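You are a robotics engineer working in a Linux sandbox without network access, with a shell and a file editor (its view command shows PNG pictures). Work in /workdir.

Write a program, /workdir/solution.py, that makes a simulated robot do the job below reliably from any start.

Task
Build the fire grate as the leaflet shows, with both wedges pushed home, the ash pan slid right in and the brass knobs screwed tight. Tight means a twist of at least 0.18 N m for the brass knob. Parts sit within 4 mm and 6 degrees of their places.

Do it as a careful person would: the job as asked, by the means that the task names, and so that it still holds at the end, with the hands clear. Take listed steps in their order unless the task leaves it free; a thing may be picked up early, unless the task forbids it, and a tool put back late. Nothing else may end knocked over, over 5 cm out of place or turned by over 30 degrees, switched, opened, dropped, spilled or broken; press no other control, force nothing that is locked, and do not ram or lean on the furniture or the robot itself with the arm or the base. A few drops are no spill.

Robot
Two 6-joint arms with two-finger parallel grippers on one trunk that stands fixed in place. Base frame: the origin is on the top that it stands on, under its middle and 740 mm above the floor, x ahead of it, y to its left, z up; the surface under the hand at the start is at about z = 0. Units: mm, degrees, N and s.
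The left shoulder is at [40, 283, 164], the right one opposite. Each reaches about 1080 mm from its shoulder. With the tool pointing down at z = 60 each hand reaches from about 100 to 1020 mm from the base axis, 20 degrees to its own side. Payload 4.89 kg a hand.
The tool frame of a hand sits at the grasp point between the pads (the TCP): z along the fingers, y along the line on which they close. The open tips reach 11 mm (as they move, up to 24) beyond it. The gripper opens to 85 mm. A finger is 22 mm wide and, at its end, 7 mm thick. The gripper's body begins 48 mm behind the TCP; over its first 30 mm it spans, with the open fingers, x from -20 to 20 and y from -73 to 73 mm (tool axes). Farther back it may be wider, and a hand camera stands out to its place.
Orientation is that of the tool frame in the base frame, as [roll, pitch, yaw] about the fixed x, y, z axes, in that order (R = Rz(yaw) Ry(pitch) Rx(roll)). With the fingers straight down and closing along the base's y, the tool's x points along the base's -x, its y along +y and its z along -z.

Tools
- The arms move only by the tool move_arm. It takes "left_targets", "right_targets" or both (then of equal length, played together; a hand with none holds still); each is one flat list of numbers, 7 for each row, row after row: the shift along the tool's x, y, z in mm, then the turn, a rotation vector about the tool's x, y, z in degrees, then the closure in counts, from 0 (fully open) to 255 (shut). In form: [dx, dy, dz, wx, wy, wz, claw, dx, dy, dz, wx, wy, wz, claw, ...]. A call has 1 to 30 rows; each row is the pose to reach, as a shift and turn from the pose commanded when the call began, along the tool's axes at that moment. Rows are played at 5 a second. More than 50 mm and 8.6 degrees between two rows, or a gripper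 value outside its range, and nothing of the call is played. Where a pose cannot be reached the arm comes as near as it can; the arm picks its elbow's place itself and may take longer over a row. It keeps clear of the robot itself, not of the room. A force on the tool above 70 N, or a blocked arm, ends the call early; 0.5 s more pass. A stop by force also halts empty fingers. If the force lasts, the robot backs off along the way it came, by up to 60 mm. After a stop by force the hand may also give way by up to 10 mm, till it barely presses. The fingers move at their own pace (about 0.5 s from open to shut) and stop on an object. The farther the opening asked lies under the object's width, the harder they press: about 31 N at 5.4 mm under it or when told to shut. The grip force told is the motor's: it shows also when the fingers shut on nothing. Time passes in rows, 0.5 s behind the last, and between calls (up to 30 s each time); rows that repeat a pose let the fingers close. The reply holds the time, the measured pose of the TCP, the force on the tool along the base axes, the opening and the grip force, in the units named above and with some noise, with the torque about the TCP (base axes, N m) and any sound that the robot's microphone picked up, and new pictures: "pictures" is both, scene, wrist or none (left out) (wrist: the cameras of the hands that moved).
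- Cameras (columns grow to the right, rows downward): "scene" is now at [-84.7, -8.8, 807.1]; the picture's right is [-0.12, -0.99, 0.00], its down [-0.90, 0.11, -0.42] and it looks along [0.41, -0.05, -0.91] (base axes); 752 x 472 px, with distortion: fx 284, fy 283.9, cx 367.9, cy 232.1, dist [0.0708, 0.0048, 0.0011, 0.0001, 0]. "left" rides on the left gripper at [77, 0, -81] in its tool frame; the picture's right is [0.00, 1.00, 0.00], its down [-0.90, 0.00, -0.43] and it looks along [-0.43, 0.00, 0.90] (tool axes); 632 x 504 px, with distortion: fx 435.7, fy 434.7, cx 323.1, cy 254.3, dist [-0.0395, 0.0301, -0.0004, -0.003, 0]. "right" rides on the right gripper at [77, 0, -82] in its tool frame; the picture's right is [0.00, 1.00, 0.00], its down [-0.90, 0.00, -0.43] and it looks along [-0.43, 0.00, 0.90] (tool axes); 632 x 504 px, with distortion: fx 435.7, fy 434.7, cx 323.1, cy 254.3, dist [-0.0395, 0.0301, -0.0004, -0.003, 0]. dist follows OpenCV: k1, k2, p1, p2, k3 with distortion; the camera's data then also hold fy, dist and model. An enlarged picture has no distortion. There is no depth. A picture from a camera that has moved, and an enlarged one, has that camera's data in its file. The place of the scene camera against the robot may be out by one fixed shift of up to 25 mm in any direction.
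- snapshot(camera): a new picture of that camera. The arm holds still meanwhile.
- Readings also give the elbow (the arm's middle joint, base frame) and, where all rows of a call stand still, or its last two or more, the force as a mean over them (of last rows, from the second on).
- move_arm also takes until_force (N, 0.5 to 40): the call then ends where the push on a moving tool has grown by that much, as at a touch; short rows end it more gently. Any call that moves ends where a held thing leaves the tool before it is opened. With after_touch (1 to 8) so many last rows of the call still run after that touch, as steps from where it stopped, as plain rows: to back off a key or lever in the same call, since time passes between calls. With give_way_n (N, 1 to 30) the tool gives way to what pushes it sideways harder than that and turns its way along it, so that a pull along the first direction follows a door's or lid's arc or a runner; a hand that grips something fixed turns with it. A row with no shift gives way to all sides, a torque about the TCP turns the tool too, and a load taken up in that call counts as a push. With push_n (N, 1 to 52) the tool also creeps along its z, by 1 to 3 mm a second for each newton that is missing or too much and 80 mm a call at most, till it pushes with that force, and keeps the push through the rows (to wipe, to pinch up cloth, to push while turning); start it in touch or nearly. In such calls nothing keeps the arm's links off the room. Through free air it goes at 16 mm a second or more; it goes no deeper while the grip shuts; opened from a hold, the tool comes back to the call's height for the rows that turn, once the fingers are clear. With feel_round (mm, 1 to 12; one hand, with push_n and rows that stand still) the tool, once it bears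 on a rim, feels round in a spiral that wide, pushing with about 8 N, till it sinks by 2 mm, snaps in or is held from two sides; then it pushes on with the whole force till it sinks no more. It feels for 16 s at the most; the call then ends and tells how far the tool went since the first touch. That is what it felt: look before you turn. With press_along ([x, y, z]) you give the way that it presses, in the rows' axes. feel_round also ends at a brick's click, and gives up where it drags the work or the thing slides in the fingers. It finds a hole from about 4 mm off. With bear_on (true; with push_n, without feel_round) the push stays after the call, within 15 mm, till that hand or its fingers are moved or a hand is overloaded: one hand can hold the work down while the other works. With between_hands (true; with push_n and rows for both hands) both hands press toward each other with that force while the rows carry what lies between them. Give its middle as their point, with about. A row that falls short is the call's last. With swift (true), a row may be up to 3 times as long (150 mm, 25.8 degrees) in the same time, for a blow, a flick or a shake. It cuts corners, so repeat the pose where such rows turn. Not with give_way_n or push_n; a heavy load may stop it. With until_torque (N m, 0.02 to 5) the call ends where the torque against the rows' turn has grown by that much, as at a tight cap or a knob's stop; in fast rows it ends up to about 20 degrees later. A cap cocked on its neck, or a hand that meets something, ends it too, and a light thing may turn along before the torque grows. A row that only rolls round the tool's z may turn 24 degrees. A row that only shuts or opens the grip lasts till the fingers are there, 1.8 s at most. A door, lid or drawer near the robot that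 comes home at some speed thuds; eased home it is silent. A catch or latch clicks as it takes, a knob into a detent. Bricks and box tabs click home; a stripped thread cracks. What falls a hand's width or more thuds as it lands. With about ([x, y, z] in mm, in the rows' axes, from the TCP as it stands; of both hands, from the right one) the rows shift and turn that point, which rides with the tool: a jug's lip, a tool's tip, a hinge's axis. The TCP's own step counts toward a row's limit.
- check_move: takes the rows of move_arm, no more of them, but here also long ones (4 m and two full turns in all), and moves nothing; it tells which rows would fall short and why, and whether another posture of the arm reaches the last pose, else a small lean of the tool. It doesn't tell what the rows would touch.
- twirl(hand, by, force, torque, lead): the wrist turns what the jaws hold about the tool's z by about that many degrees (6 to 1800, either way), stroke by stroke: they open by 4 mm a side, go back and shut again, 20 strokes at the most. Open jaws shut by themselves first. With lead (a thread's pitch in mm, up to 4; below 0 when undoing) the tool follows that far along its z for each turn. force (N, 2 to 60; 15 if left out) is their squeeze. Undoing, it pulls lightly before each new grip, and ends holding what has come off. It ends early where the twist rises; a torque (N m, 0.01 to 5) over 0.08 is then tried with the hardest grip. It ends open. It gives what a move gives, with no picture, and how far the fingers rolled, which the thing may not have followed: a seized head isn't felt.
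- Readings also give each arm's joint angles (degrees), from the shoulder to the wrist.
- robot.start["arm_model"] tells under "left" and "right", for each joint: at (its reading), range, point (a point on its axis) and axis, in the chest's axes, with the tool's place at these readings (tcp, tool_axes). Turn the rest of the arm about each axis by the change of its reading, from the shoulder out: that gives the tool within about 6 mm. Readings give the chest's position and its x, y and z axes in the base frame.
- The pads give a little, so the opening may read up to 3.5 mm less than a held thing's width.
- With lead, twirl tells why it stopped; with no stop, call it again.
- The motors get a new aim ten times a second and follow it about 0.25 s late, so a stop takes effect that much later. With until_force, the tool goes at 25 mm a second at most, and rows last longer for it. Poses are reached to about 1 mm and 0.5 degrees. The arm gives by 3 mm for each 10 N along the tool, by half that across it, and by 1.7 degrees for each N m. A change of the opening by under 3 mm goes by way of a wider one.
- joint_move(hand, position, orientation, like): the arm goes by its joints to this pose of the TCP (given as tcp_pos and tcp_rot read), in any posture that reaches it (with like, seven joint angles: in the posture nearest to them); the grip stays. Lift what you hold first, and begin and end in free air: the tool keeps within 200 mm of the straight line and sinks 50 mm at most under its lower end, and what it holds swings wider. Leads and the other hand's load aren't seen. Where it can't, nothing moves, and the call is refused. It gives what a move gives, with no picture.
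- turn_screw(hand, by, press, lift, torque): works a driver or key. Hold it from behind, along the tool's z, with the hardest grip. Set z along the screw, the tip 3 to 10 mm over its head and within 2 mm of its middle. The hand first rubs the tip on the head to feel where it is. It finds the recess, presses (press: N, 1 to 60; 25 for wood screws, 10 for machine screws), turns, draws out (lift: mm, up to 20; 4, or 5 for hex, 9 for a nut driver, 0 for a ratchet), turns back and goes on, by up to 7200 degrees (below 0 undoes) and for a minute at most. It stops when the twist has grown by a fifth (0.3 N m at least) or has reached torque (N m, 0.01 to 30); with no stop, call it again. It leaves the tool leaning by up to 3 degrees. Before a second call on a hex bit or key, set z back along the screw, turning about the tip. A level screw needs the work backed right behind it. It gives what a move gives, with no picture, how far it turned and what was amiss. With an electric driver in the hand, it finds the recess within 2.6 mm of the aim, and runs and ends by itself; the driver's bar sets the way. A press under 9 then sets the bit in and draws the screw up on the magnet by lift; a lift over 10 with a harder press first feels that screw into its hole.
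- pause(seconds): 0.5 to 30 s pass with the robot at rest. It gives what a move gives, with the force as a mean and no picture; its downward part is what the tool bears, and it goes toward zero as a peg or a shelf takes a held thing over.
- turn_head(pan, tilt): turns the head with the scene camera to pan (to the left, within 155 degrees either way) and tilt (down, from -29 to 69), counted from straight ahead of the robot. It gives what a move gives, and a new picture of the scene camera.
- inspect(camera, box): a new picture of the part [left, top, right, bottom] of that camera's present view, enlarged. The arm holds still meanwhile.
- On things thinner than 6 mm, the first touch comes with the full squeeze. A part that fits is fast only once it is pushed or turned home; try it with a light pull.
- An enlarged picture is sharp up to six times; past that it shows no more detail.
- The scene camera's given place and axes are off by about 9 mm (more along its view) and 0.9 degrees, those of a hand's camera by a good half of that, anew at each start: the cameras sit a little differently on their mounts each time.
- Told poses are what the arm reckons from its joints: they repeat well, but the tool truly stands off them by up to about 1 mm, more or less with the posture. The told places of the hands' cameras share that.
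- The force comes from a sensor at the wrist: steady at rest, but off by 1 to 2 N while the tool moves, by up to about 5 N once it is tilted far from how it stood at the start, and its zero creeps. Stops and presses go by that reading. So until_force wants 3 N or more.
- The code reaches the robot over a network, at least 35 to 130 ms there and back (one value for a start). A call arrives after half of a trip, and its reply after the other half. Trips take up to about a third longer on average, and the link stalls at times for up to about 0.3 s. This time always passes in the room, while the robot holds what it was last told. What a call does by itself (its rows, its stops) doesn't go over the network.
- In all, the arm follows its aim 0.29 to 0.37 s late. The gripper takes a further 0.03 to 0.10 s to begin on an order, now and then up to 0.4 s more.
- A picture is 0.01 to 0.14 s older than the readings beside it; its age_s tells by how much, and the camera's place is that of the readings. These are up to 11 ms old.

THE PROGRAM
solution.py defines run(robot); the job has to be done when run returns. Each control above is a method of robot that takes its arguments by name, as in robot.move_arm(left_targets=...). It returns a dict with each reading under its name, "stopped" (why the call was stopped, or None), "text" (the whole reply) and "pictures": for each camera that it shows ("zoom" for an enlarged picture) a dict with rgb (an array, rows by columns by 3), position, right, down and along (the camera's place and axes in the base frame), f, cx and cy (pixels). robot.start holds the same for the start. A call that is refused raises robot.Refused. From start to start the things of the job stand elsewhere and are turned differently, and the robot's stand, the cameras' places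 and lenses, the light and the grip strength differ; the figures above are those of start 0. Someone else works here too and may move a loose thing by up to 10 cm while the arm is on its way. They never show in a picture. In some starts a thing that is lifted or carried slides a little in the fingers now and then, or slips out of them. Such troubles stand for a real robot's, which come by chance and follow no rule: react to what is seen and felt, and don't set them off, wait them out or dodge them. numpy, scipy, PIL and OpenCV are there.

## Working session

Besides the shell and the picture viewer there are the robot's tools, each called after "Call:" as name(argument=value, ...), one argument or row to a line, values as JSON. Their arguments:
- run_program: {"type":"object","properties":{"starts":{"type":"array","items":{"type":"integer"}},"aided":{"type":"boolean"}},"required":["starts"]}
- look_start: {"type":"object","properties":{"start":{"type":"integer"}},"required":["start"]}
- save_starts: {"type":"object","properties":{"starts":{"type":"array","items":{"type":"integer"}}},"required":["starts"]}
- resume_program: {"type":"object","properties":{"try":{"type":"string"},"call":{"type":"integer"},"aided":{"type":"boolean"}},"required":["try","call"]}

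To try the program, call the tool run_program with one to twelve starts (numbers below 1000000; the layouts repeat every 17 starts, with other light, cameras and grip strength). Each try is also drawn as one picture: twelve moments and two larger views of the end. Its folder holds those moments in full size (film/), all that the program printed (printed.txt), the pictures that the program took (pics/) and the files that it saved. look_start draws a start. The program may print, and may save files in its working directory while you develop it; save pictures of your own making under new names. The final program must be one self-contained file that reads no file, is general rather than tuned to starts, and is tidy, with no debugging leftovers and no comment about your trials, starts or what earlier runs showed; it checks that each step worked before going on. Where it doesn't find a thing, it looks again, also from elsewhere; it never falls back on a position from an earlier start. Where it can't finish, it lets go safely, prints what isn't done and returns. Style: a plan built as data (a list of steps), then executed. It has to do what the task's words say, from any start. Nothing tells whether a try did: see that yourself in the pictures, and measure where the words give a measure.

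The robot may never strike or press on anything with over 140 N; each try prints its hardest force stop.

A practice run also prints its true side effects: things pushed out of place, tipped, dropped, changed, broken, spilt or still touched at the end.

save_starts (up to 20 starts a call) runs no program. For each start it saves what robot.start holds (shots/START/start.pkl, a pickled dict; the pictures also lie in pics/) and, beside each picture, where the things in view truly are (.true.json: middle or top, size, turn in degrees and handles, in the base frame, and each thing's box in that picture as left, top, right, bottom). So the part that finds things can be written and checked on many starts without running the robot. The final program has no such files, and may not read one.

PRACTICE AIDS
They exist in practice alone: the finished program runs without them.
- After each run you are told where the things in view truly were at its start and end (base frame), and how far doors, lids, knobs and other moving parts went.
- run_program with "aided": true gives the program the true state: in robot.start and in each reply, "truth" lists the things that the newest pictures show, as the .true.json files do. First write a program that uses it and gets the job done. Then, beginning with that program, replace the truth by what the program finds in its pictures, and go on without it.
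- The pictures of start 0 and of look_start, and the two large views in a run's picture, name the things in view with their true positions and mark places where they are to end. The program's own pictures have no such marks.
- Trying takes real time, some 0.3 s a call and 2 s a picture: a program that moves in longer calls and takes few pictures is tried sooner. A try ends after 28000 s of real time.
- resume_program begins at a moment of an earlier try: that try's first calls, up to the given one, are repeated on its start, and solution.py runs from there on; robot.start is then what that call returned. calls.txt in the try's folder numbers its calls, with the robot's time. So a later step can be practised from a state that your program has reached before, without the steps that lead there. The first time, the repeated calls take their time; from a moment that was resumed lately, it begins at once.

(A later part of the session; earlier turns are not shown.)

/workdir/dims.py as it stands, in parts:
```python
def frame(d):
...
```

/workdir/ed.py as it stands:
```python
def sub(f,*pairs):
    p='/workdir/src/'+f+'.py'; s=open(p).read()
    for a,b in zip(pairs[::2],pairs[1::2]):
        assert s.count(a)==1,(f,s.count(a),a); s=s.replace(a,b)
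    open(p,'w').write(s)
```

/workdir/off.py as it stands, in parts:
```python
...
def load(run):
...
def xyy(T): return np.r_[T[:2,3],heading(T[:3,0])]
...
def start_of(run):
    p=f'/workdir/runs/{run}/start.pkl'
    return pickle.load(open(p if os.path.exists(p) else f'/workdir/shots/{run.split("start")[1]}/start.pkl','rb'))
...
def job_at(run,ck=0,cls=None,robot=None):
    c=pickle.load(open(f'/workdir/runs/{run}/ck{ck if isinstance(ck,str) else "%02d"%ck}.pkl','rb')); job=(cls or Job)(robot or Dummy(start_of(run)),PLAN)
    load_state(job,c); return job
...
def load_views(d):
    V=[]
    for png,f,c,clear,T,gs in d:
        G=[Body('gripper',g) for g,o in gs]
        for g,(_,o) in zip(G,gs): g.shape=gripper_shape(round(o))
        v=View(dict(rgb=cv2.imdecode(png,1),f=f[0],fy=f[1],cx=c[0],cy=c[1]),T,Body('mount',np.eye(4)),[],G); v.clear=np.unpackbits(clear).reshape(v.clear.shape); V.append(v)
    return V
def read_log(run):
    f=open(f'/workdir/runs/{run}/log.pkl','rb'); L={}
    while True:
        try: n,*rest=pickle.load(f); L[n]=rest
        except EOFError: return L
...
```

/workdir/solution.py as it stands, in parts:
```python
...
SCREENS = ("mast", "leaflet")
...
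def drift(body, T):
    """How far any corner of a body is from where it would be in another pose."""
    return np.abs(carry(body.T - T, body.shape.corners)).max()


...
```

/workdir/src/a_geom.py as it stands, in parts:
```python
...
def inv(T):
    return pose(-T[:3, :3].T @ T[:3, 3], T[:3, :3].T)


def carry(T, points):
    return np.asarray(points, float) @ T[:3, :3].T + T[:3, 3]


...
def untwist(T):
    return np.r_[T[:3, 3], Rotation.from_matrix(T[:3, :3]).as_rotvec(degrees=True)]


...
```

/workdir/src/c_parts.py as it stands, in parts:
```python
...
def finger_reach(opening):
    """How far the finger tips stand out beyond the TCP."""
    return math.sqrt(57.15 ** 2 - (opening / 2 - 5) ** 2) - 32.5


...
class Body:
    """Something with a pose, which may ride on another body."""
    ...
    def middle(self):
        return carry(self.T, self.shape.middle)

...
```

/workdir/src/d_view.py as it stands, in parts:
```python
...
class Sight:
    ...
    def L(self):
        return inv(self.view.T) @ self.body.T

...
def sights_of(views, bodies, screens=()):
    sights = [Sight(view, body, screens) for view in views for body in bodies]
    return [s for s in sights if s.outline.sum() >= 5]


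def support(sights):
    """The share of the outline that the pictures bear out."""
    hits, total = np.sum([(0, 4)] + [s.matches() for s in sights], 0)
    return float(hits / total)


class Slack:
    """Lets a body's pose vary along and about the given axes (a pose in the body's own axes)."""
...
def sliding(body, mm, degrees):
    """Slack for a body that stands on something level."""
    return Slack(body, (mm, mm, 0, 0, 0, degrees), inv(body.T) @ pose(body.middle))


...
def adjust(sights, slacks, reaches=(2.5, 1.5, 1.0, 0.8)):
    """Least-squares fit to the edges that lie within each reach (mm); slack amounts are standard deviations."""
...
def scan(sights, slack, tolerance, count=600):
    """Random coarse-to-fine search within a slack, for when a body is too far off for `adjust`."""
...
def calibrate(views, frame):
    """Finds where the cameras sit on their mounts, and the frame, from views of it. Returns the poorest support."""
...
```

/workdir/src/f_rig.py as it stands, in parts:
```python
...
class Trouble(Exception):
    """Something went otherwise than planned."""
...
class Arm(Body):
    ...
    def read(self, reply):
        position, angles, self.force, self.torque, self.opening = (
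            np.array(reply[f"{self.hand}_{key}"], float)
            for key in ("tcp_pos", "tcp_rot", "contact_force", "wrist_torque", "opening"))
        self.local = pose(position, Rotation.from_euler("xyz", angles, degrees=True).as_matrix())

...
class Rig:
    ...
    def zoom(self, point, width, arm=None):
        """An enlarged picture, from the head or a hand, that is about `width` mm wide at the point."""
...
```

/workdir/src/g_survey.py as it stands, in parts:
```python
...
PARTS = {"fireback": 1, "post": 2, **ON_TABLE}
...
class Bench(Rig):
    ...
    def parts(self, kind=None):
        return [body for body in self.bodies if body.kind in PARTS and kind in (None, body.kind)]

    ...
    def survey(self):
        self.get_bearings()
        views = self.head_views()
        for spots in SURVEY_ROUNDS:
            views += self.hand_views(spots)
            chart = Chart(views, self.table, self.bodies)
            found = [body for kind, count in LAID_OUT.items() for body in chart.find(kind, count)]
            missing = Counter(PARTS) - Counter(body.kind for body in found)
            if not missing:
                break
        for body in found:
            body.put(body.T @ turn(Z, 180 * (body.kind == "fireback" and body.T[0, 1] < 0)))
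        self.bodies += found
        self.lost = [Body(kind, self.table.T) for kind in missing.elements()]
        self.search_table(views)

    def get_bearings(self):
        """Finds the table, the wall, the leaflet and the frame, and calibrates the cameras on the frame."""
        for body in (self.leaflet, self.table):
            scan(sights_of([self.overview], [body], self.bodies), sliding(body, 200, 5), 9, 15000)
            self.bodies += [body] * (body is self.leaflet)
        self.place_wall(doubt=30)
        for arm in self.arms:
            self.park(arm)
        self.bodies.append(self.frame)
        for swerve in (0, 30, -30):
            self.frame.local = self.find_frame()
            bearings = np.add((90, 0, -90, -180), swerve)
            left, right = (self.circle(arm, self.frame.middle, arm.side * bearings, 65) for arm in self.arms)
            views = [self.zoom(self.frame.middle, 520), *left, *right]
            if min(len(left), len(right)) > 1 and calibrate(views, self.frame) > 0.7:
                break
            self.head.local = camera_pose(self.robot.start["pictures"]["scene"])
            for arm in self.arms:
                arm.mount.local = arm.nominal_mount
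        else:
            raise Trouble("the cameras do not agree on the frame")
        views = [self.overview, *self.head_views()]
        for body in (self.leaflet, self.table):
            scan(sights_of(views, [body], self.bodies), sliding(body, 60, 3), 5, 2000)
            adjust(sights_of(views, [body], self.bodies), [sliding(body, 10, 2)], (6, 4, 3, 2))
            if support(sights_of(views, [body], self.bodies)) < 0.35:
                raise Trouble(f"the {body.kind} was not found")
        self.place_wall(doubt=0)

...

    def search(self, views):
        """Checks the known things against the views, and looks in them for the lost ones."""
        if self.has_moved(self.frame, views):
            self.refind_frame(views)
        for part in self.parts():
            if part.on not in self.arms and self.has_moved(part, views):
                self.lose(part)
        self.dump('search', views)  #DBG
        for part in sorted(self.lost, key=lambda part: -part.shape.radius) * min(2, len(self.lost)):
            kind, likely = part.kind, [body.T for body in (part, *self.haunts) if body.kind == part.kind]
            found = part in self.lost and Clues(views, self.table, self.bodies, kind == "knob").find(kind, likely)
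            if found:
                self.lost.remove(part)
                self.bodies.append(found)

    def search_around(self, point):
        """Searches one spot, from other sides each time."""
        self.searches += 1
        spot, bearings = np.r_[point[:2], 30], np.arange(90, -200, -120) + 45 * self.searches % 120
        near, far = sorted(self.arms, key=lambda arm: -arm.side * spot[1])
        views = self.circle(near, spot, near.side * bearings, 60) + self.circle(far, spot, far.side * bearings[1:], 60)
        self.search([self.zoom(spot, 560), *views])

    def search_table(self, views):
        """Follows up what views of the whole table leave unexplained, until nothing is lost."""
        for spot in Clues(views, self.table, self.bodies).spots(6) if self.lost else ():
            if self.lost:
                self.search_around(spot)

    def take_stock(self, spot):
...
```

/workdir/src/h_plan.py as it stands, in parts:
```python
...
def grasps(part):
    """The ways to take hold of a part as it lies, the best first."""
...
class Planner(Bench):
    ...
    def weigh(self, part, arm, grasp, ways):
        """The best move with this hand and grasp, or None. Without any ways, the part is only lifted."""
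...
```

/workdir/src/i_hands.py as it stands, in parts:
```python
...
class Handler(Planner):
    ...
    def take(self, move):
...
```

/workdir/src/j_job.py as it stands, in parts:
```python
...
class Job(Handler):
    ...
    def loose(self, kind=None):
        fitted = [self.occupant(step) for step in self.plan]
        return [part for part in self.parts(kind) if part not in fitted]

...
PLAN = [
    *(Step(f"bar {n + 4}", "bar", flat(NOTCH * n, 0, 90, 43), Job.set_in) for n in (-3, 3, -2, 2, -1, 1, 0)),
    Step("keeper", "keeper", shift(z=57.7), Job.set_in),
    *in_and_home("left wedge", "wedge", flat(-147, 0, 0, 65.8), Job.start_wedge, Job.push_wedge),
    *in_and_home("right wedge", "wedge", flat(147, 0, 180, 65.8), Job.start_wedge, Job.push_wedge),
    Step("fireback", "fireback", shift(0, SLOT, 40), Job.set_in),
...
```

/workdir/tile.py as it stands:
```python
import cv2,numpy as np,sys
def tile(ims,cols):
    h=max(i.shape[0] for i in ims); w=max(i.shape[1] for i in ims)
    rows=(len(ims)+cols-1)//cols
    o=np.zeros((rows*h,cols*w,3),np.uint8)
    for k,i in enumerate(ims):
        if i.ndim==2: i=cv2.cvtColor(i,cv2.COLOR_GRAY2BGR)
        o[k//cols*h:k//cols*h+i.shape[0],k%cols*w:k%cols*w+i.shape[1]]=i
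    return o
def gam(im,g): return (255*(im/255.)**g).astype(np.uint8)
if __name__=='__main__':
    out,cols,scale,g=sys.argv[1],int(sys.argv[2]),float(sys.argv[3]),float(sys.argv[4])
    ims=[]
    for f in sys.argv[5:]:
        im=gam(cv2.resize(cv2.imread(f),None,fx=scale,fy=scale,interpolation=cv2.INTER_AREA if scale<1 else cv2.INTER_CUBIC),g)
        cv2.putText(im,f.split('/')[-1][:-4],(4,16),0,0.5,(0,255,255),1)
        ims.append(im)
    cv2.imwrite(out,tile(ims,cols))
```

View /workdir/v/a.png

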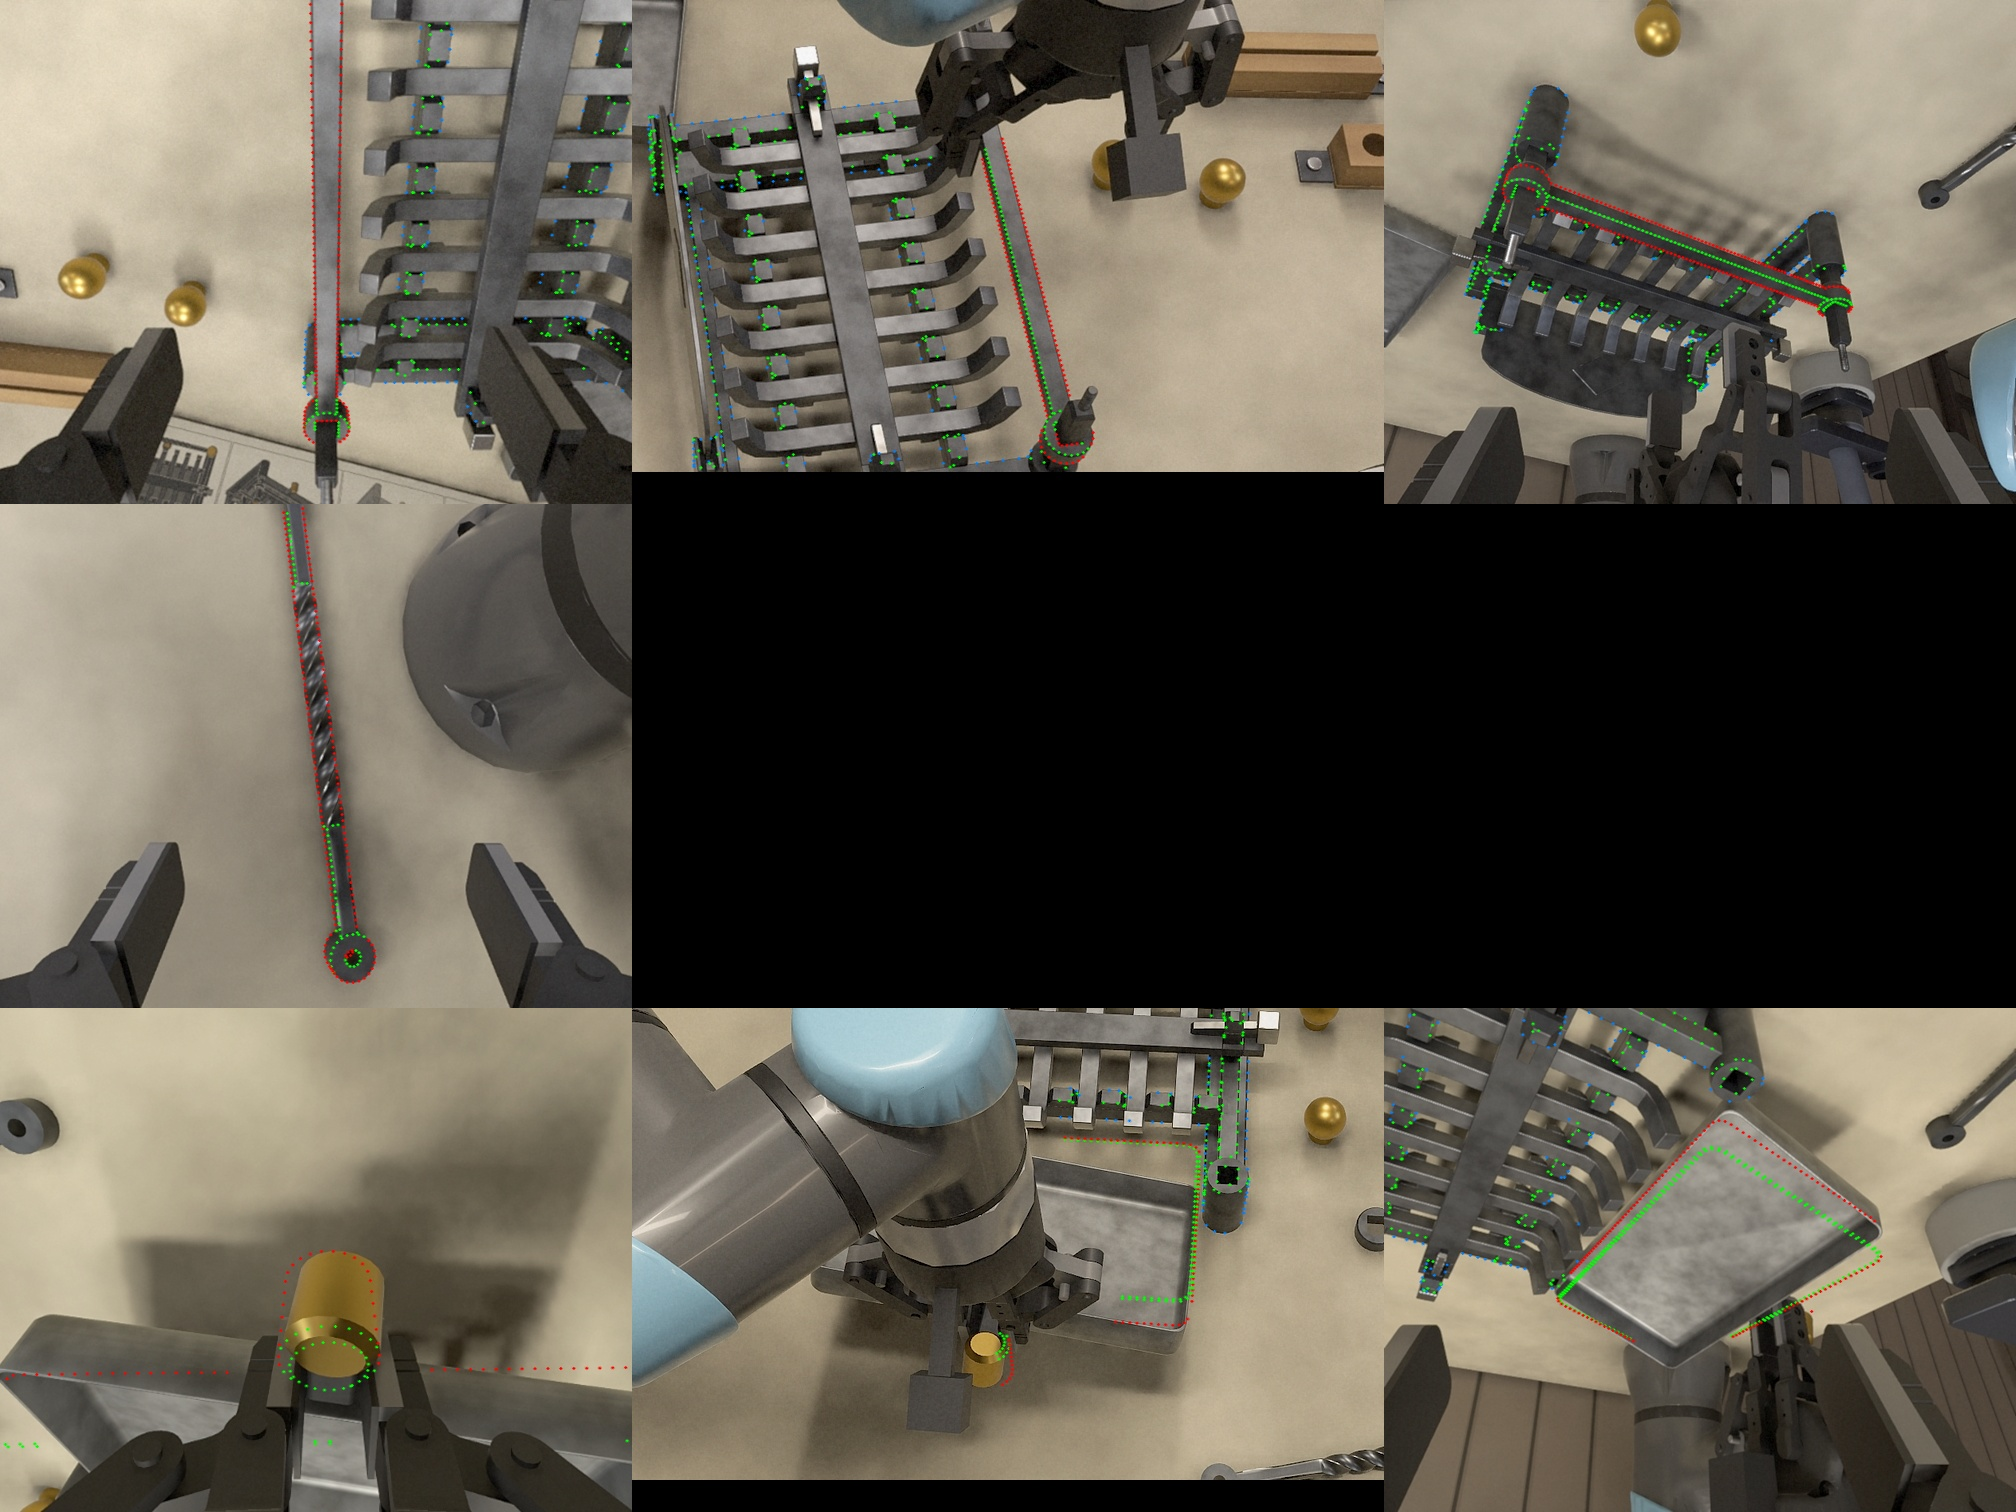

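```bash
cd /workdir && cat src/a_geom.py | sed -n 60,143p; cat sim.py stress.py
```

```text
    v = untwist(inv(A) @ B)
    return np.linalg.norm(v[:3]), np.linalg.norm(v[3:])


def unit(v):
    return np.asarray(v, float) / np.linalg.norm(v)


def wrap(a):
    return (a + 180.0) % 360.0 - 180.0


def heading(v):
    return math.degrees(math.atan2(v[1], v[0]))


DOWN = pose(R=np.diag([-1.0, 1.0, -1.0]))
MIRROR = np.diag([1.0, -1.0, 1.0, 1.0])
JOINT_LOW = np.array([-170.0, -95.0, 2.0, -66.0, -170.0, -175.0])
JOINT_HIGH = np.array([170.0, 112.0, 159.0, 273.0, 170.0, 175.0])
UPPER_ARM, FOREARM, WRIST_SIDE, WRIST_AHEAD, WRIST_TO_TCP = 425.0, 392.0, 134.0, 100.0, 242.0
# Base, shoulder, upper arm, elbow, forearm and the three wrist links: how many balls, and their radius.
LINKS = ((5, 68), (4, 63), (11, 58), (4, 63), (12, 48), (5, 46), (4, 46), (4, 44))
BALL_LINKS = np.repeat(np.arange(len(LINKS)), [count for count, _ in LINKS])
FIXED_BALLS = LINKS[0][0] + 1
BALL_RADII = np.array([LINKS[link][1] for link in BALL_LINKS], float)
BALL_WEIGHTS = np.vstack([np.linspace(*np.eye(9)[i:i + 2], count) for i, (count, _) in enumerate(LINKS)])


class Kinematics:
    """Elbow-up kinematics of one arm; the left arm is the right one mirrored."""

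    def __init__(self, hand, root):
        self.root = np.asarray(root, float)
        self.mirror = MIRROR if hand == "left" else np.eye(4)

    def polar(self, T):
        """A tool pose as swing, reach, height, pitch, fifth and sixth joint; None if too near."""
        L = self.mirror @ pose(-self.root) @ T @ self.mirror
        wrist = L[:3, 3] - WRIST_TO_TCP * L[:3, 2]
        square = wrist[0] ** 2 + wrist[1] ** 2 - WRIST_SIDE ** 2
        if square < 1.0:
            return None
        reach = math.sqrt(square)
        swing = wrap(heading(wrist) - heading((reach, WRIST_SIDE)))
        L = turn(Z, -swing) @ L
        z = L[:3, 2]
        pitch = heading((-z[2], -z[0]))
        fifth = 90.0 - math.degrees(math.asin(np.clip(z[1], -1, 1)))
        rest = turn(X, fifth - 90.0) @ turn(Y, -pitch) @ L
        return np.array([swing, reach, wrist[2], pitch, fifth, -heading(-rest[:3, 0])])

    def from_polar(self, c):
        swing, reach, height, pitch, fifth, sixth = c
        L = (turn(Z, swing) @ shift(reach, WRIST_SIDE, height) @ turn(Y, pitch) @ turn(X, 90.0 - fifth)
             @ turn(Z, -sixth) @ DOWN @ shift(z=WRIST_TO_TCP))
        return pose(self.root) @ self.mirror @ L @ self.mirror

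    def joints(self, T):
        """The joint angles for a tool pose, or None if it is out of reach."""
        c = self.polar(T)
        if c is None:
            return None
        swing, reach, height, pitch, fifth, sixth = c
        a = reach - WRIST_AHEAD * math.cos(math.radians(pitch))
        b = height + WRIST_AHEAD * math.sin(math.radians(pitch))
        cosine = (a * a + b * b - UPPER_ARM ** 2 - FOREARM ** 2) / (2 * UPPER_ARM * FOREARM)
        if abs(cosine) > 1:
            return None
        elbow = math.acos(cosine)
        shoulder = heading((b, a)) - heading((UPPER_ARM + FOREARM * cosine, FOREARM * math.sin(elbow)))
        elbow = math.degrees(elbow)
        q = np.array([swing, shoulder, elbow, shoulder + elbow - pitch, fifth, sixth])
        return q if np.all(q > JOINT_LOW) and np.all(q < JOINT_HIGH) else None

    def balls(self, q, T):
        """The links as a chain of balls (x, y, z, radius), in the order of LINKS."""
        shoulder, forearm = math.radians(q[1]), math.radians(q[1] + q[2])
        elbow = UPPER_ARM * np.array([math.sin(shoulder), 0, math.cos(shoulder)])
        wrist = elbow + FOREARM * np.array([math.sin(forearm), 0, math.cos(forearm)])
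        knots = carry(pose(self.root) @ self.mirror @ turn(Z, q[0]),
                      [-150 * Z, 10 * Z, 160 * Y, elbow + 160 * Y, elbow + 20 * Y, wrist - 13 * Y, wrist + 146 * Y])
        knots = np.r_[knots, carry(T, [-(WRIST_TO_TCP + 12) * Z, -150 * Z])]
        return np.c_[BALL_WEIGHTS @ knots, BALL_RADII]
"""Kinematic dry run of the planner: python3 sim.py [-v] run..."""
from off import *
import traceback
VERB='-v' in sys.argv
class Dry(Job):
    rows=0; calls=0
    def note(s,*a): pass
    say=dump=refit_part=search_around=note
    def tell(s,m):
        s.moves.append('%s%s%.0f'%(m.part.kind[:2],m.arm.hand[0].upper(),m.cost))
        if VERB: Rig.tell(s,m)
    def call(s,name,**kw): return dict(stopped='tight',text='torque asked for')
    def play(s,arm,poses,**o):
        s.rows+=len(poses); s.calls+=1; arm.local=arm.aim=poses[-1]
        arm.opening=np.array(float(arm.jaws or getattr(arm,'width',0))); return dict(stopped=None,text='')
    def grip(s,m):
        m.arm.width=m.grasp.width; super().grip(m)
    def release(s,arm): super().release(arm); arm.width=0
    def snap(s,*a): return None
    zoom=measure_grip=close_views=snap
    def lean_of_posts(s,*a): return np.eye(4)
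    def line_up(s,*a):
        import io,contextlib
        with contextlib.redirect_stdout(io.StringIO()): return super().line_up(*a)
    def watch(s,*a): super().watch(*a); s.moves[-1]+='' if s.watcher else '!'
    def let_go(s,arm,on=None):
        if on: arm.held.put(s.frame.T@s.step.goal,on); s.release(arm)
        else: super().let_go(arm)
    def touch(s,arm,goal,f,step=3):
        if step==4: goal=raised(goal,3)
        return super().touch(arm,goal,f,step)
    def measure_seat(s,arm,step,part): return np.array([WEDGE_BITE,0,0])
def go(run,job=None,first=0,last=99):
    job=job or job_at(run,0,Dry); job.moves=[]; t=time.time()
    for st in PLAN[first:last]:
        job.step=st
        try: job.perform(st)
        except Exception as e:
            job.moves.append('FAIL %s @%s'%(e,'/'.join(f.name for f in traceback.extract_tb(e.__traceback__)[3:]))); break
    print(run,'%.0fs rows %d'%(time.time()-t,job.rows),*job.moves,flush=True); return job
if __name__=='__main__':
    for run in sys.argv[1:]:
        if run!='-v': go(run)
def upto(run,n):
    """A dry job with the first n steps done by magic."""
    job=job_at(run,0,Dry); job.moves=[]
    for st in PLAN[:n]:
        if not job.occupant(st): job.loose(st.kind)[0].put(job.frame.T@st.goal,job.frame)
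        job.done[st.name]=job.occupant(st)
    return job
def spy(job):
    def travel(arm,goal,later=()):
        try: Job.travel(job,arm,goal,later)
        except Trouble:
            print('from',arm.T[:3,3],why(job,arm.posture(),arm.other.posture().whole),'other',arm.other.T[:3,3],'goal',goal[:3,3],why(job,arm.posture(goal),arm.other.base),arm.kinematics.polar(arm.T),arm.kinematics.polar(goal))
            for s in job.stands_clear_of(arm.other,[arm.posture(goal),*later]): print(arm.other.stands.index(s),bool(job.route(arm,goal,s)),why(job,arm.posture(),s.whole),bool(job.route(arm.other,s.gripper.T,arm.posture())))
            raise
    job.travel=travel; return job
"""python3 stress.py seed n kind... : dry recoveries from random resting poses near where the part was"""
from sim import *
RUNS=['010_start%d'%i for i in (1,2,3,5,10,12)]+['015_start%d'%i for i in (4,14)]+['017_start%d'%i for i in (0,6,8,13)]
RUNS+=[os.path.basename(os.path.dirname(f)) for s in (7,9,11,15,16) for f in sorted(glob.glob(f'runs/*_start{s}/ck00.pkl'))[-1:]]
REST={'knob':lambda r:turn(X,r.uniform(77,180)),'post':lambda r:turn(Y,r.choice([84,95]))@turn(Z,90*r.integers(4)),'wedge':lambda r:[turn(X,90),turn(X,-90),turn(Y,15)@turn(X,180)][r.integers(3)],
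 'fireback':lambda r:turn(X,r.choice([90,-90])),'bar':lambda r:turn(X,r.choice([90,-90,0])),'keeper':lambda r:np.eye(4),'pan':lambda r:np.eye(4),'plain rail':lambda r:np.eye(4),'twisted rail':lambda r:np.eye(4)}
def case(kind,seed):
    r=np.random.default_rng(seed); run=RUNS[seed%12 if seed<1000 else seed%len(RUNS)]; i=r.choice([i for i,s in enumerate(PLAN) if s.kind==kind and not s.finishing][-2:])
    job=upto(run,i); parts=job.loose(kind); p=parts[0]
    for o in parts[1:]: job.bodies.remove(o)
    c=p.middle
    while True:
        m=c+(job.frame.middle-c)*r.uniform(0,.5)+r.normal(size=3)*50
        p.put(flat(*m[:2],r.uniform(0,360))@REST[kind](r)@pose(-p.shape.middle)); p.put(raised(p.T,-p.lowest)); C=carry(p.T,p.shape.cloud)
        if all(separation(p,b,3)>1 for b in job.bodies if b is not p) and np.any(np.abs(carry(inv(job.frame.T),p.middle)[:2])>(135,100)) and np.all(np.abs(carry(inv(job.table.T),C)[:,:2])<(400,600)) and cdist(C[:,:2],[(60,420),(60,-420)]).min()>80: break
    return job,i,'%s %d %s %s up %s'%(kind,seed,run[9:],p.middle[:2].round(),p.T[2,:3])
if __name__=='__main__':
    A=[a for a in sys.argv[1:] if a!='-v']
    for kind in A[2:]:
        for seed in range(int(A[0]),int(A[0])+int(A[1])):
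            job,i,name=case(kind,seed); go(name,spy(job) if VERB else job,i,i+1)
```

```bash
cd /workdir && cat > t56.py <<'E'
from off import *
job=job_at('019_start21',18); p=job.loose('twisted rail')[0]; print(xyy(p.T), xyy(job.table.T)); n=0
for g in grasps(p):
    for arm in job.arms:
        m=job.weigh(p,arm,g,[])
        if m and n<25: n+=1; print(arm.hand,'cost %.1f/%.1f'%(g.cost,m.cost),'tip',carry(g.take,finger_reach(g.width)*Z),'z',g.take[:3,2],g.steady,m.opening)
for r in sorted(glob.glob('runs/019*')):
    j=job_at(r[5:],0); print(r[5:],xyy(j.table.T),[untwist(inv(a.nominal_mount)@a.mount.T) for a in j.arms])
for f in sorted(glob.glob('runs/019_start27/search*'))[:6]:
    d=pickle.load(open(f,'rb')); V=load_views(d['views']); B=[Body(k,T) for k,T in d['bodies']]; out=[]
    for v in V:
        S=sights_of([v],[b for b in B if b.kind not in SCREENS],B); s0=support(S)
        adjust(S,[Slack(v,(3,3,3,.5,.5,.5))],(5,4,3,2,1.5,1)); c=np.array([0,0,340.]) ; out.append('%.2f>%.2f %s'%(s0,support(S),carry(v.local,c)-c))
    print(f[-8:],*out,sep=' | ')
E
python3 t56.py
```

```text
[ 185.1 -382.4   95. ] [347.7 -60.2   0.2]
left cost 6.2/13.8 tip [66.2  0.   7. ] z [-0.5  0.  -0.9] False 22.2
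left cost 6.2/13.8 tip [66.2  0.   7. ] z [-0.5  0.  -0.9] False 22.2
left cost 6.8/15.2 tip [94.6  0.   4.3] z [-0.3  0.  -1. ] False 17.2
left cost 6.8/14.4 tip [94.6  0.   4.3] z [-0.3  0.  -1. ] False 30.2
right cost 9.6/10.9 tip [-19.9  -0.5  13.5] z [-0.7  0.3 -0.7] False 20
right cost 9.8/10.6 tip [22.9 -0.3 11.2] z [-0.5  0.3 -0.8] False 33
left cost 10.1/16.7 tip [95.   0.2  5.4] z [ 0.   0.3 -1. ] False 30.2
right cost 10.9/12.6 tip [-65.7  -0.2  10.9] z [ 0.5  0.3 -0.8] False 13.2
right cost 11.9/11.9 tip [-67.7  -0.4  13.2] z [ 0.7  0.3 -0.7] False 30.2
right cost 11.9/15.0 tip [67.7  0.4 13.2] z [-0.7 -0.3 -0.7] False 30.2
right cost 12.0/12.1 tip [-87.7  -0.2  10.9] z [ 0.5  0.3 -0.8] False 30.2
left cost 12.0/21.3 tip [87.7  0.2 10.9] z [-0.5 -0.3 -0.8] False 30.2
right cost 13.0/13.0 tip [-89.7  -0.4  13.2] z [ 0.7  0.3 -0.7] False 30.2
right cost 13.0/13.7 tip [-89.7  -0.4  13.2] z [ 0.7  0.3 -0.7] False 17.2
right cost 13.0/17.9 tip [89.7  0.4 13.2] z [-0.7 -0.3 -0.7] False 17.2
right cost 13.0/17.9 tip [89.7  0.4 13.2] z [-0.7 -0.3 -0.7] False 17.2
019_start11 [331.7 -61.    0.1] [array([ 0.6,  5.3,  4.8,  0.1,  0.7, -0.5]), array([-3. ,  9.9, -3. , -0.6, -0.1,  0.4])]
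019_start15 [330.3  41.   -0.2] [array([ 4.6, -2.6,  5.8, -0. , -0.3,  0.1]), array([-5.3, -0. , -0.7, -0.4, -0.1,  0.2])]
019_start16 [330.7  40.1   0.4] [array([-2.9,  6.6, -0.6,  0. ,  0.3,  0.3]), array([-4.8, -1.1, -4.7,  0. , -0.1,  0.1])]
019_start18 [297.9  -9.6  -0.2] [array([-2.1, -0.1, -0.1,  0.2,  0.1,  0. ]), array([ 2.2, -0.7, -2.5,  0.1,  0.3,  0.2])]
019_start19 [348.7  40.5  -0.1] [array([-2. ,  5.2, -0.7, -0.3, -0. , -0. ]), array([-2.7, -2.1,  2. ,  0.2,  0.2, -0.4])]
019_start21 [347.7 -60.2   0.2] [array([-2.8,  1.2, -7. , -0.6, -0. ,  0.2]), array([  0.6,  -2.3, -17.7,  -0.1,   0.1,  -0.3])]
019_start22 [298.7  41.8  -0.4] [array([-4.3,  0.5, -3.7,  0. , -0.4, -0.5]), array([-2.8,  0.3,  2.1, -0.4, -0.3,  0.2])]
019_start25 [348.3  41.6  -0.3] [array([-3. , -3.4,  7.8,  0.2, -0. ,  0.3]), array([-1.8, -0.5,  1.1,  0. ,  0.3,  0.4])]
019_start27 [331.1  42.2  -0.8] [array([ 0.3,  0. , -1. , -0.1, -0.7,  0.8]), array([ 5.3, -2.5, -0.3,  0.1, -0.5,  1. ])]
019_start29 [330.3  41.    0.1] [array([-0.1, -9.1, -7.7, -0.1,  0.2,  0. ]), array([-1.3, -1. , -2.3, -0.3,  0.1, -0.1])]
019_start7 [330.5 -60.1  -0.1] [array([-1.9, -0.4, -7.7, -0.1, -0.2,  0.2]), array([ 0.8,  2.3, -4. ,  0. , -0.2, -0.4])]
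019_start9 [348.7  40.6  -0.3] [array([-0.8, -2.3, -5.6,  0.4,  0. ,  0.7]), array([-2.5,  1.8, -4.7,  0.4, -0.2,  0.2])]
0212.pkl | 0.72>0.86 [4.4 0.7 1.2] | 0.49>0.92 [ 0.9 -1.1 -0.9] | 0.42>0.88 [-1.7 -0.2  0. ] | 0.58>0.85 [0.8 1.5 0.6] | 0.52>0.88 [-0.6  2.1  0.3] | 0.35>0.86 [-1.1 -1.8 -0.9]
0297.pkl | 0.46>0.62 [-0.6  2.2 -2. ] | 0.55>0.82 [ 2.   0.4 -2.5] | 0.72>0.93 [-0.8  1.5 -1.4] | 0.63>0.81 [-1.  -1.8 -2.3] | 0.50>0.84 [-1.5 -0.2 -1.9] | 0.47>0.89 [-1.7  0.7 -1.4]
0322.pkl | 0.65>0.76 [-0.3 -4.   0.2] | 0.47>0.83 [0.8 1.2 0.4] | 0.44>0.79 [ 0.9 -1.1 -0.4] | 0.48>0.79 [-2.2 -0.5  0.7] | 0.47>0.82 [ 1.7  0.8 -0.8] | 0.51>0.84 [-1.   0.8 -0.4]
0487.pkl | 0.50>0.71 [-2.1 -3.1  0.5] | 0.49>0.88 [-0.3 -1.9 -1.9] | 0.48>0.83 [-1.9  1.8  0.2] | 0.50>0.79 [2.5 1.5 0.5] | 0.53>0.69 [-0.5  3.4 -0.7] | 0.36>0.72 [-4.6 -0.9 -3.2]
0522.pkl | 0.73>0.78 [6.2 1.3 2.8] | 0.47>0.77 [-1.5  0.5  0.4] | 0.49>0.76 [ 0.8 -0.1  0.5] | 0.45>0.76 [-0.7 -0.2 -0.1] | 0.46>0.77 [ 1.  -0.1  0.1] | 0.51>0.79 [0.3 0.8 0.7]
0562.pkl | 0.47>0.81 [ 2.6 -2.5  1.5] | 0.61>0.86 [ 1.  -1.1  0. ] | 0.61>0.82 [-1.4 -0.2  0.3] | 0.66>0.84 [0.9 1.2 1.6] | 0.69>0.81 [-1.   0.9  1.1] | 0.50>0.85 [-0.  -1.6 -0.3]
```

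```bash
cd /workdir && cp -r src old/src_ctx5 && cat ed.py && ls runs/019_start27/pics | head -8 && cat runs/019_start27/pics/*.true.json 2>/dev/null | head -c 300; ls shots/10 shots/10/pics; head -c 700 shots/10/pics/*scene.true.json; cat > replay.py <<'E'
from off import *
class Replay:
    class Refused(Exception): pass
    def __init__(s,run,n=0):
        s.start=start_of(run); s.L=read_log(run); s.n=n; s.last={}
        P=[f for f in sorted(glob.glob(f'/workdir/runs/{run}/pics/*.png')) if not os.path.basename(f).startswith('000_')]
        s.P=dict(zip([k for k,v in s.L.items() if v[2].get('pictures')],P))
    def __getattr__(s,name):
        def f(**kw):
            s.n+=1; nm,k,r=s.L[s.n]; assert nm==name,(s.n,nm,name)
            for p in (r.get('pictures') or {}).values(): p['rgb']=cv2.imread(s.P[s.n])[...,::-1].copy()
            return r
        return f
def truth_of(run):
    T={}
    for n,(_,_,r) in read_log(run).items():
        if n<55:
            for t in r.get('truth') or []: T.setdefault(t['name'],t)
    return T
if __name__=='__main__':
    T=truth_of('019_start27'); print(list(T.values())[:3], list(T))
    job=Job(Replay('019_start27'),PLAN); t=time.time(); job.survey(); print(job.robot.n,time.time()-t)
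E
python3 replay.py
```

```text
def sub(f,*pairs):
    p='/workdir/src/'+f+'.py'; s=open(p).read()
    for a,b in zip(pairs[::2],pairs[1::2]):
        assert s.count(a)==1,(f,s.count(a),a); s=s.replace(a,b)
    open(p,'w').write(s)
000_left.json
000_left.png
000_right.json
000_right.png
000_scene.json
000_scene.png
003_zoom.json
003_zoom.png
shots/10:
pics
start.pkl

shots/10/pics:
000_left.json
000_left.png
000_left.true.json
000_right.json
000_right.png
000_right.true.json
000_scene.json
000_scene.png
000_scene.true.json
{"time_s": 0.0, "things": [{"name": "grate frame", "centre": [400.0, 72.0, 44.0], "size": [271.0, 211.0, 87.0], "yaw": -91.0, "tilt": 0, "foot_top_z": [0.0, 87.0], "box": [327, 174, 422, 256]}, {"name": "grate bar", "centre": [311.0, 527.0, 20.0], "size": [159.0, 12.0, 41.0], "yaw": 135.0, "tilt": 0, "foot_top_z": [0.0, 41.0], "box": [203, 201, 254, 231]}, {"name": "grate bar", "centre": [292.0, 419.0, 20.0], "size": [159.0, 12.0, 41.0], "yaw": -11.0, "tilt": 0, "foot_top_z": [0.0, 41.0], "box": [245, 205, 276, 249]}, {"name": "grate bar", "centre": [492.0, 233.0, 20.0], "size": [159.0, 12.0, 41.0], "yaw": 179.0, "tilt": 0, "foot_top_z": [0.0, 41.0], "box": [327, 165, 342, 205]}, {"name": "g[{'name': 'grate frame', 'centre': [400.0, 72.0, 44.0], 'size': [271.0, 211.0, 87.0], 'yaw': -91.0, 'tilt': 0, 'foot_top_z': [0.0, 87.0]}, {'name': 'grate bar', 'centre': [310.0, 527.0, 20.0], 'size': [159.0, 12.0, 41.0], 'yaw': 135.0, 'tilt': 0, 'foot_top_z': [0.0, 41.0]}, {'name': 'flat keeper', 'centre': [390.0, -374.0, 4.0], 'size': [284.0, 23.0, 8.0], 'yaw': 86.0, 'tilt': 0, 'foot_top_z': [0.0, 8.0]}] ['grate frame', 'grate bar', 'flat keeper', 'bright wedge', 'front post', 'plain rail', 'twisted rail', 'arched fireback']
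   frame [0.31, 0.66, 0.35, 0.98]
   find fireback holder [(0.68, 0.48)] not (0.35, 0.5)
   find post holder [(0.78, 0.64)] not (0.29, 0.55)
   find pan [(0.69, 0.61)] not 0
   find keeper [(0.8, 0.68)] not 0
   find plain rail [(0.74, 0.55)] not (0.53, 0.51)
   find twisted rail [(0.79, 0.61)] not (0.29, 0.5)
   find bar [(0.9, 0.9), (0.91, 0.85), (0.77, 0.81), (0.94, 0.77), (0.9, 0.75), (0.69, 0.74), (0.75, 0.71)] not (0.39, 0.49)
   find knob [(0.91, 0.85), (0.83, 0.78)] not 0
   find wedge [(0.8, 0.64)] not (0.57, 0.57)
   find fireback holder [(0.8, 0.47)] not (0.3, 0.46)
   find post holder [(0.82, 0.63)] not (0.3, 0.52)
   find pan [(0.69, 0.63)] not 0
   find keeper [(0.85, 0.67)] not 0
   find plain rail [(0.79, 0.58)] not (0.54, 0.52)
   find twisted rail [(0.73, 0.66)] not (0.37, 0.47)
   find bar [(0.86, 0.89), (0.91, 0.83), (0.71, 0.81), (0.93, 0.8), (0.87, 0.76), (0.82, 0.74), (0.68, 0.7)] not (0.35, 0.44)
   find knob [(0.79, 0.81), (0.77, 0.79)] not (0.49, 0.41)
   find wedge [(0.72, 0.67), (0.72, 0.66)] not (0.43, 0.42)
79 31.179441213607788
```

```bash
cd /workdir && cat > t57.py <<'E'
from replay import *
import io,contextlib
def fine_tune(views,bodies,screens,vs=0.3):
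    slacks=[sliding(b,4,2) for b in bodies if b.on is None]+[Slack(m,(4,4,4,.6,.6,.6)) for m in dict.fromkeys(v.mount for v in views)]
    adjust(sights_of(views,bodies,screens),slacks+[Slack(v,(vs,vs,vs,0,0,vs/10)) for v in views],(5,4,3,2,1.5,1))
class J(Job):
    V=[]
    def view(s,*a): v=super().view(*a); s.V=s.V+[v]; return v
NAMES={'grate frame':'frame','grate bar':'bar','flat keeper':'keeper','bright wedge':'wedge','front post':'post','plain rail':'plain rail','twisted rail':'twisted rail','arched fireback':'fireback'}
def err(job,run):
    tr=[t for n,(_,_,r) in job.robot.L.items() if n<=job.robot.n for t in r.get('truth') or [] if t['name'] in NAMES]; E=[]
    for b in job.parts():
        e=[b.middle[:2]-t['centre'][:2] for t in tr if NAMES[t['name']]==b.kind]
        if e and np.linalg.norm(e,axis=1).min()<15: E.append(e[np.linalg.norm(e,axis=1).argmin()])
    E=np.array(E); S=[support(sights_of([v],job.bodies[2:],job.bodies)) for v in job.V[2:]]
    return 'mean %s rms %.1f max %.1f support %.2f min %.2f'%(E.mean(0),np.sqrt((E**2).sum(1).mean()),np.abs(E).max(),np.mean(S),sorted(S)[1])
for s in sys.argv[1:]:
    run='019_start'+s; job=J(Replay(run),PLAN)
    with contextlib.redirect_stdout(io.StringIO()): job.survey()
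    print(run,job.robot.n,err(job,run)); t=time.time(); M=[m.T for m in (job.head,*[a.mount for a in job.arms])]
    fine_tune(job.V[2:],job.bodies[2:],job.bodies); print('    ','%.0fs'%(time.time()-t),err(job,run),*[untwist(inv(a)@m.T) for a,m in zip(M,(job.head,*[a.mount for a in job.arms]))],flush=True)
E
(OMP_NUM_THREADS=1 python3 t57.py 27 11 15 16 18 19 > v/l1.txt 2>&1 &  OMP_NUM_THREADS=1 python3 t57.py 21 22 25 29 7 9 > v/l2.txt 2>&1; wait); cat v/l1.txt v/l2.txt
```

```text
019_start27 79 mean [ 0.  -0.4] rms 2.1 max 4.9 support 0.63 min 0.47
     9s mean [0.3 0.1] rms 1.3 max 2.4 support 0.86 min 0.67 [ 6.8 -0.6  0.1 -0.  -0.4 -0.5] [-1.9  0.3  0.1  0.   0.2 -0.6] [-1.7  0.8 -0.2  0.   0.2 -0.6]
019_start11 54 mean [ 0.5 -0.3] rms 1.0 max 1.8 support 0.91 min 0.79
     6s mean [ 0.5 -0.2] rms 0.7 max 1.1 support 0.92 min 0.83 [-0.7  0.4 -1.1  0.   0.1 -0. ] [ 0.1 -0.2 -0.  -0.  -0.   0. ] [ 0.5 -0.1 -0.3 -0.  -0.   0. ]
019_start15 54 mean [0.1 0.2] rms 0.7 max 1.4 support 0.84 min 0.76
     6s mean [-0.1  0.1] rms 0.4 max 0.8 support 0.91 min 0.86 [ 3.2 -0.4 -0.4 -0.  -0.2 -0.2] [-0.2  0.2 -0.2 -0.   0.  -0.2] [-0.5  0.4 -0.1  0.   0.1 -0.2]
019_start16 54 mean [-0.4 -0.3] rms 1.0 max 1.7 support 0.75 min 0.60
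     6s mean [-0.3 -0.2] rms 0.8 max 1.6 support 0.92 min 0.84 [-1.6 -0.  -0.6 -0.   0.1  0.4] [ 1.2 -0.1 -0.2 -0.  -0.2  0.4] [ 1.2  0.4 -0.1  0.  -0.2  0.4]
019_start18 54 mean [-0.  -0.2] rms 0.7 max 1.3 support 0.78 min 0.51
     7s mean [-0.3 -0.4] rms 0.8 max 1.3 support 0.94 min 0.90 [ 3.8  0.7 -0.3  0.  -0.2 -0.3] [-0.4  0.3  0.2  0.   0.1 -0.3] [-0.4  0.1  0.1 -0.   0.1 -0.3]
019_start19 54 mean [ 0.1 -0.3] rms 0.7 max 1.0 support 0.90 min 0.80
     6s mean [ 0.2 -0.4] rms 0.7 max 1.2 support 0.92 min 0.86 [ 1.4  0.3 -0.9 -0.  -0.1 -0.1] [ 0.  -0.  -0.2 -0.   0.  -0.2] [ 0.   0.7 -0.3  0.1 -0.  -0.1]
019_start21 54 mean [-0.1  0.5] rms 0.8 max 1.3 support 0.91 min 0.83
     7s mean [-0.2  0.4] rms 0.7 max 1.2 support 0.93 min 0.85 [-0.7  0.3 -0.2  0.   0.   0.1] [ 0.6  0.2 -0.4  0.  -0.1  0.2] [ 0.8 -0.  -0.1 -0.  -0.1  0.2]
019_start22 54 mean [-0.1  0. ] rms 0.8 max 1.2 support 0.68 min 0.52
     6s mean [-0.2  0. ] rms 0.5 max 0.7 support 0.94 min 0.85 [ 4.2 -0.5 -0.7 -0.1 -0.2 -0.4] [-1.   0.3 -0.   0.1  0.2 -0.4] [-0.8  0.3  0.2  0.   0.1 -0.4]
019_start25 54 mean [-0.4  0.7] rms 1.1 max 2.2 support 0.81 min 0.64
     6s mean [-0.4  0.9] rms 1.2 max 2.1 support 0.92 min 0.84 [ 4.  -0.4 -0.4 -0.  -0.2 -0.3] [-0.6  0.3  0.2  0.   0.1 -0.3] [-0.7  0.2 -0.1  0.   0.1 -0.3]
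019_start29 54 mean [0.3 0.1] rms 0.7 max 2.0 support 0.91 min 0.86
     6s mean [ 0. -0.] rms 0.4 max 0.7 support 0.94 min 0.89 [-0.5  0.6  0.   0.   0.   0. ] [ 0.3  0.   0.1 -0.  -0.   0. ] [ 0.5  0.  -0.1 -0.  -0.1  0. ]
019_start7 54 mean [-0.   0.3] rms 0.8 max 1.2 support 0.91 min 0.83
     6s mean [-0.2  0.1] rms 0.8 max 1.2 support 0.93 min 0.87 [ 0.8  1.  -0.2  0.1 -0.1 -0.1] [-0.2  0.1 -0.6 -0.   0.  -0. ] [-0.3 -0.  -0.1 -0.   0.  -0. ]
019_start9 54 mean [-0.  -0.2] rms 0.7 max 1.2 support 0.78 min 0.67
     6s mean [-0.1 -0.2] rms 0.4 max 0.6 support 0.93 min 0.85 [ 3.4  0.7 -0.6  0.  -0.2 -0.3] [-0.4 -0.  -0.1 -0.   0.1 -0.3] [-0.6  0.1 -0.1 -0.   0.1 -0.3]
```

```bash
cd /workdir && python3 - <<'E'
from ed import sub
s=open('src/d_view.py').read()
s+='''

def fine_tune(views, bodies, screens):
    """Refines the cameras' mounts together with the places of things that stand all over the table."""
    for _ in range(2):
        slacks = [sliding(body, 4, 2) for body in bodies if body.on is None]
        slacks += [Slack(mount, (4, 4, 4, 0.6, 0.6, 0.6)) for mount in dict.fromkeys(view.mount for view in views)]
        slacks += [Slack(view, (0.2, 0.2, 0.2, 0, 0, 0.02)) for view in views]
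        adjust(sights_of(views, bodies, screens), slacks, (5, 4, 3, 2, 1.5, 1))
'''
open('src/d_view.py','w').write(s)
sub('g_survey','''        self.get_bearings()
        views = self.head_views()
''','''        close_views, views = self.get_bearings(), self.head_views()
        self.fit_furniture([self.overview, *views])
''','''            missing = Counter(PARTS) - Counter(body.kind for body in found)
''','''            fine_tune(close_views + views, [self.frame, *found], self.bodies + found)
            self.fit_furniture([self.overview, *views])
            missing = Counter(PARTS) - Counter(body.kind for body in found)
''','''        """Finds the table, the wall, the leaflet and the frame, and calibrates the cameras on the frame."""
''','''        """Finds the table, the leaflet and the frame. Returns the views of the frame that calibrate the cameras."""
''','sliding(body, 200, 5), 9, 15000)','sliding(body, 200, 8), 9, 25000)',
'''calibrate(views, self.frame) > 0.7:
                break
''','''calibrate(views, self.frame) > 0.7:
                return views
''','''        else:
            raise Trouble("the cameras do not agree on the frame")
        views = [self.overview, *self.head_views()]
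''','''        raise Trouble("the cameras do not agree on the frame")

    def fit_furniture(self, views):
''','''    def search(self, views):
''','''    def refind_leaflet(self):
        views, double = [self.zoom(self.leaflet.middle, 1000)], Body("leaflet", self.leaflet.T)
        others = [body for body in self.bodies if body is not self.leaflet]
        scan(sights_of(views, [double], others), sliding(double, 120, 35), 8, 15000)
        adjust(sights_of(views, [double], others), [sliding(double, 10, 2)], (6, 4, 3, 2))
        print('   leaflet', [round(support(sights_of(views, [b], others)), 2) for b in (self.leaflet, double)], round(drift(double, self.leaflet.T)))  #DBG
        if support(sights_of(views, [double], others)) > max(0.4, support(sights_of(views, [self.leaflet], others)) + 0.1):
            self.leaflet.local = double.T

    def search(self, views):
''','''        self.search_around(spot)
        for part in list(self.lost):''','''        self.refind_leaflet()
        self.search_around(spot)
        for part in list(self.lost):''')
E
cat > t57.py <<'E'
from replay import *
import io,contextlib
class J(Job):
    def fit_furniture(s,V):
        super().fit_furniture(V); print('F',xyy(s.table.T),xyy(s.leaflet.T),[round(support(sights_of(V,[b],s.bodies)),2) for b in (s.table,s.leaflet)],file=sys.stderr)
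    def head_views(s):
        V=super().head_views(); s.robot.n+=4; return V
for s in sys.argv[1:]:
    run='019_start'+s; job=J(Replay(run),PLAN)
    with contextlib.redirect_stdout(io.StringIO()) as o: job.survey()
    print(run,job.robot.n,o.getvalue()[-600:] if s=='27' else '',flush=True)
E
(OMP_NUM_THREADS=1 python3 t57.py 27 16 > v/l1.txt 2>&1 &  OMP_NUM_THREADS=1 python3 t57.py 22 25 9 > v/l2.txt 2>&1; wait); cat v/l1.txt v/l2.txt; for l in $(seq 0 16); do ls -d runs/*_start$l runs/*_start$((l+17)) 2>/dev/null | while read d; do [ -f $d/ck00.pkl ] && echo $d; done | sort | tail -1 | cut -c6-; done > layouts.txt; cat layouts.txt | tr '\n' ' '
```

```text
F [331.   42.5  -0.8] [552.6 -25.5   0.4] [0.61, 0.81]
F [331.3  40.7   0.1] [553.4 -24.5   1.6] [0.62, 0.75]
019_start27 54    frame [0.34, 0.66, 0.38, 0.98]
   find fireback holder [(0.71, 0.48)] not (0.35, 0.49)
   find post holder [(0.81, 0.64)] not (0.3, 0.55)
   find pan [(0.72, 0.62)] not 0
   find keeper [(0.79, 0.68)] not 0
   find plain rail [(0.73, 0.55)] not (0.57, 0.51)
   find twisted rail [(0.8, 0.61)] not (0.35, 0.49)
   find bar [(0.82, 0.89), (0.92, 0.85), (0.82, 0.81), (0.93, 0.78), (0.89, 0.75), (0.66, 0.74), (0.79, 0.73)] not (0.38, 0.49)
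   find knob [(0.89, 0.83), (0.78, 0.79)] not (0.47, 0.45)
   find wedge [(0.79, 0.68), (0.66, 0.57)] not (0.53, 0.39)

F [330.7  40.1   0.4] [556.8  -1.9  -0.5] [0.68, 0.77]
F [330.2  40.    0. ] [555.7  -3.   -0.8] [0.72, 0.74]
019_start16 54 
F [298.7  41.7  -0.4] [509.9 -22.3   0.2] [0.59, 0.75]
F [298.3  40.7   0. ] [509.2 -22.3   0.9] [0.54, 0.71]
019_start22 54 
F [348.3  41.7  -0.3] [559.1 -20.8   0.6] [0.58, 0.77]
F [348.1  41.3   0. ] [559.1 -21.3   0.8] [0.7, 0.71]
019_start25 54 
F [348.8  40.6  -0.3] [554.1  26.3   0.7] [0.51, 0.8]
F [349.2  39.7   0. ] [554.2  26.9   1.1] [0.68, 0.72]
019_start9 54 
017_start0 019_start18 019_start19 015_start3 019_start21 019_start22 017_start6 019_start7 019_start25 019_start9 019_start27 019_start11 019_start29 017_start13 015_start14 019_start15 019_start16 
```

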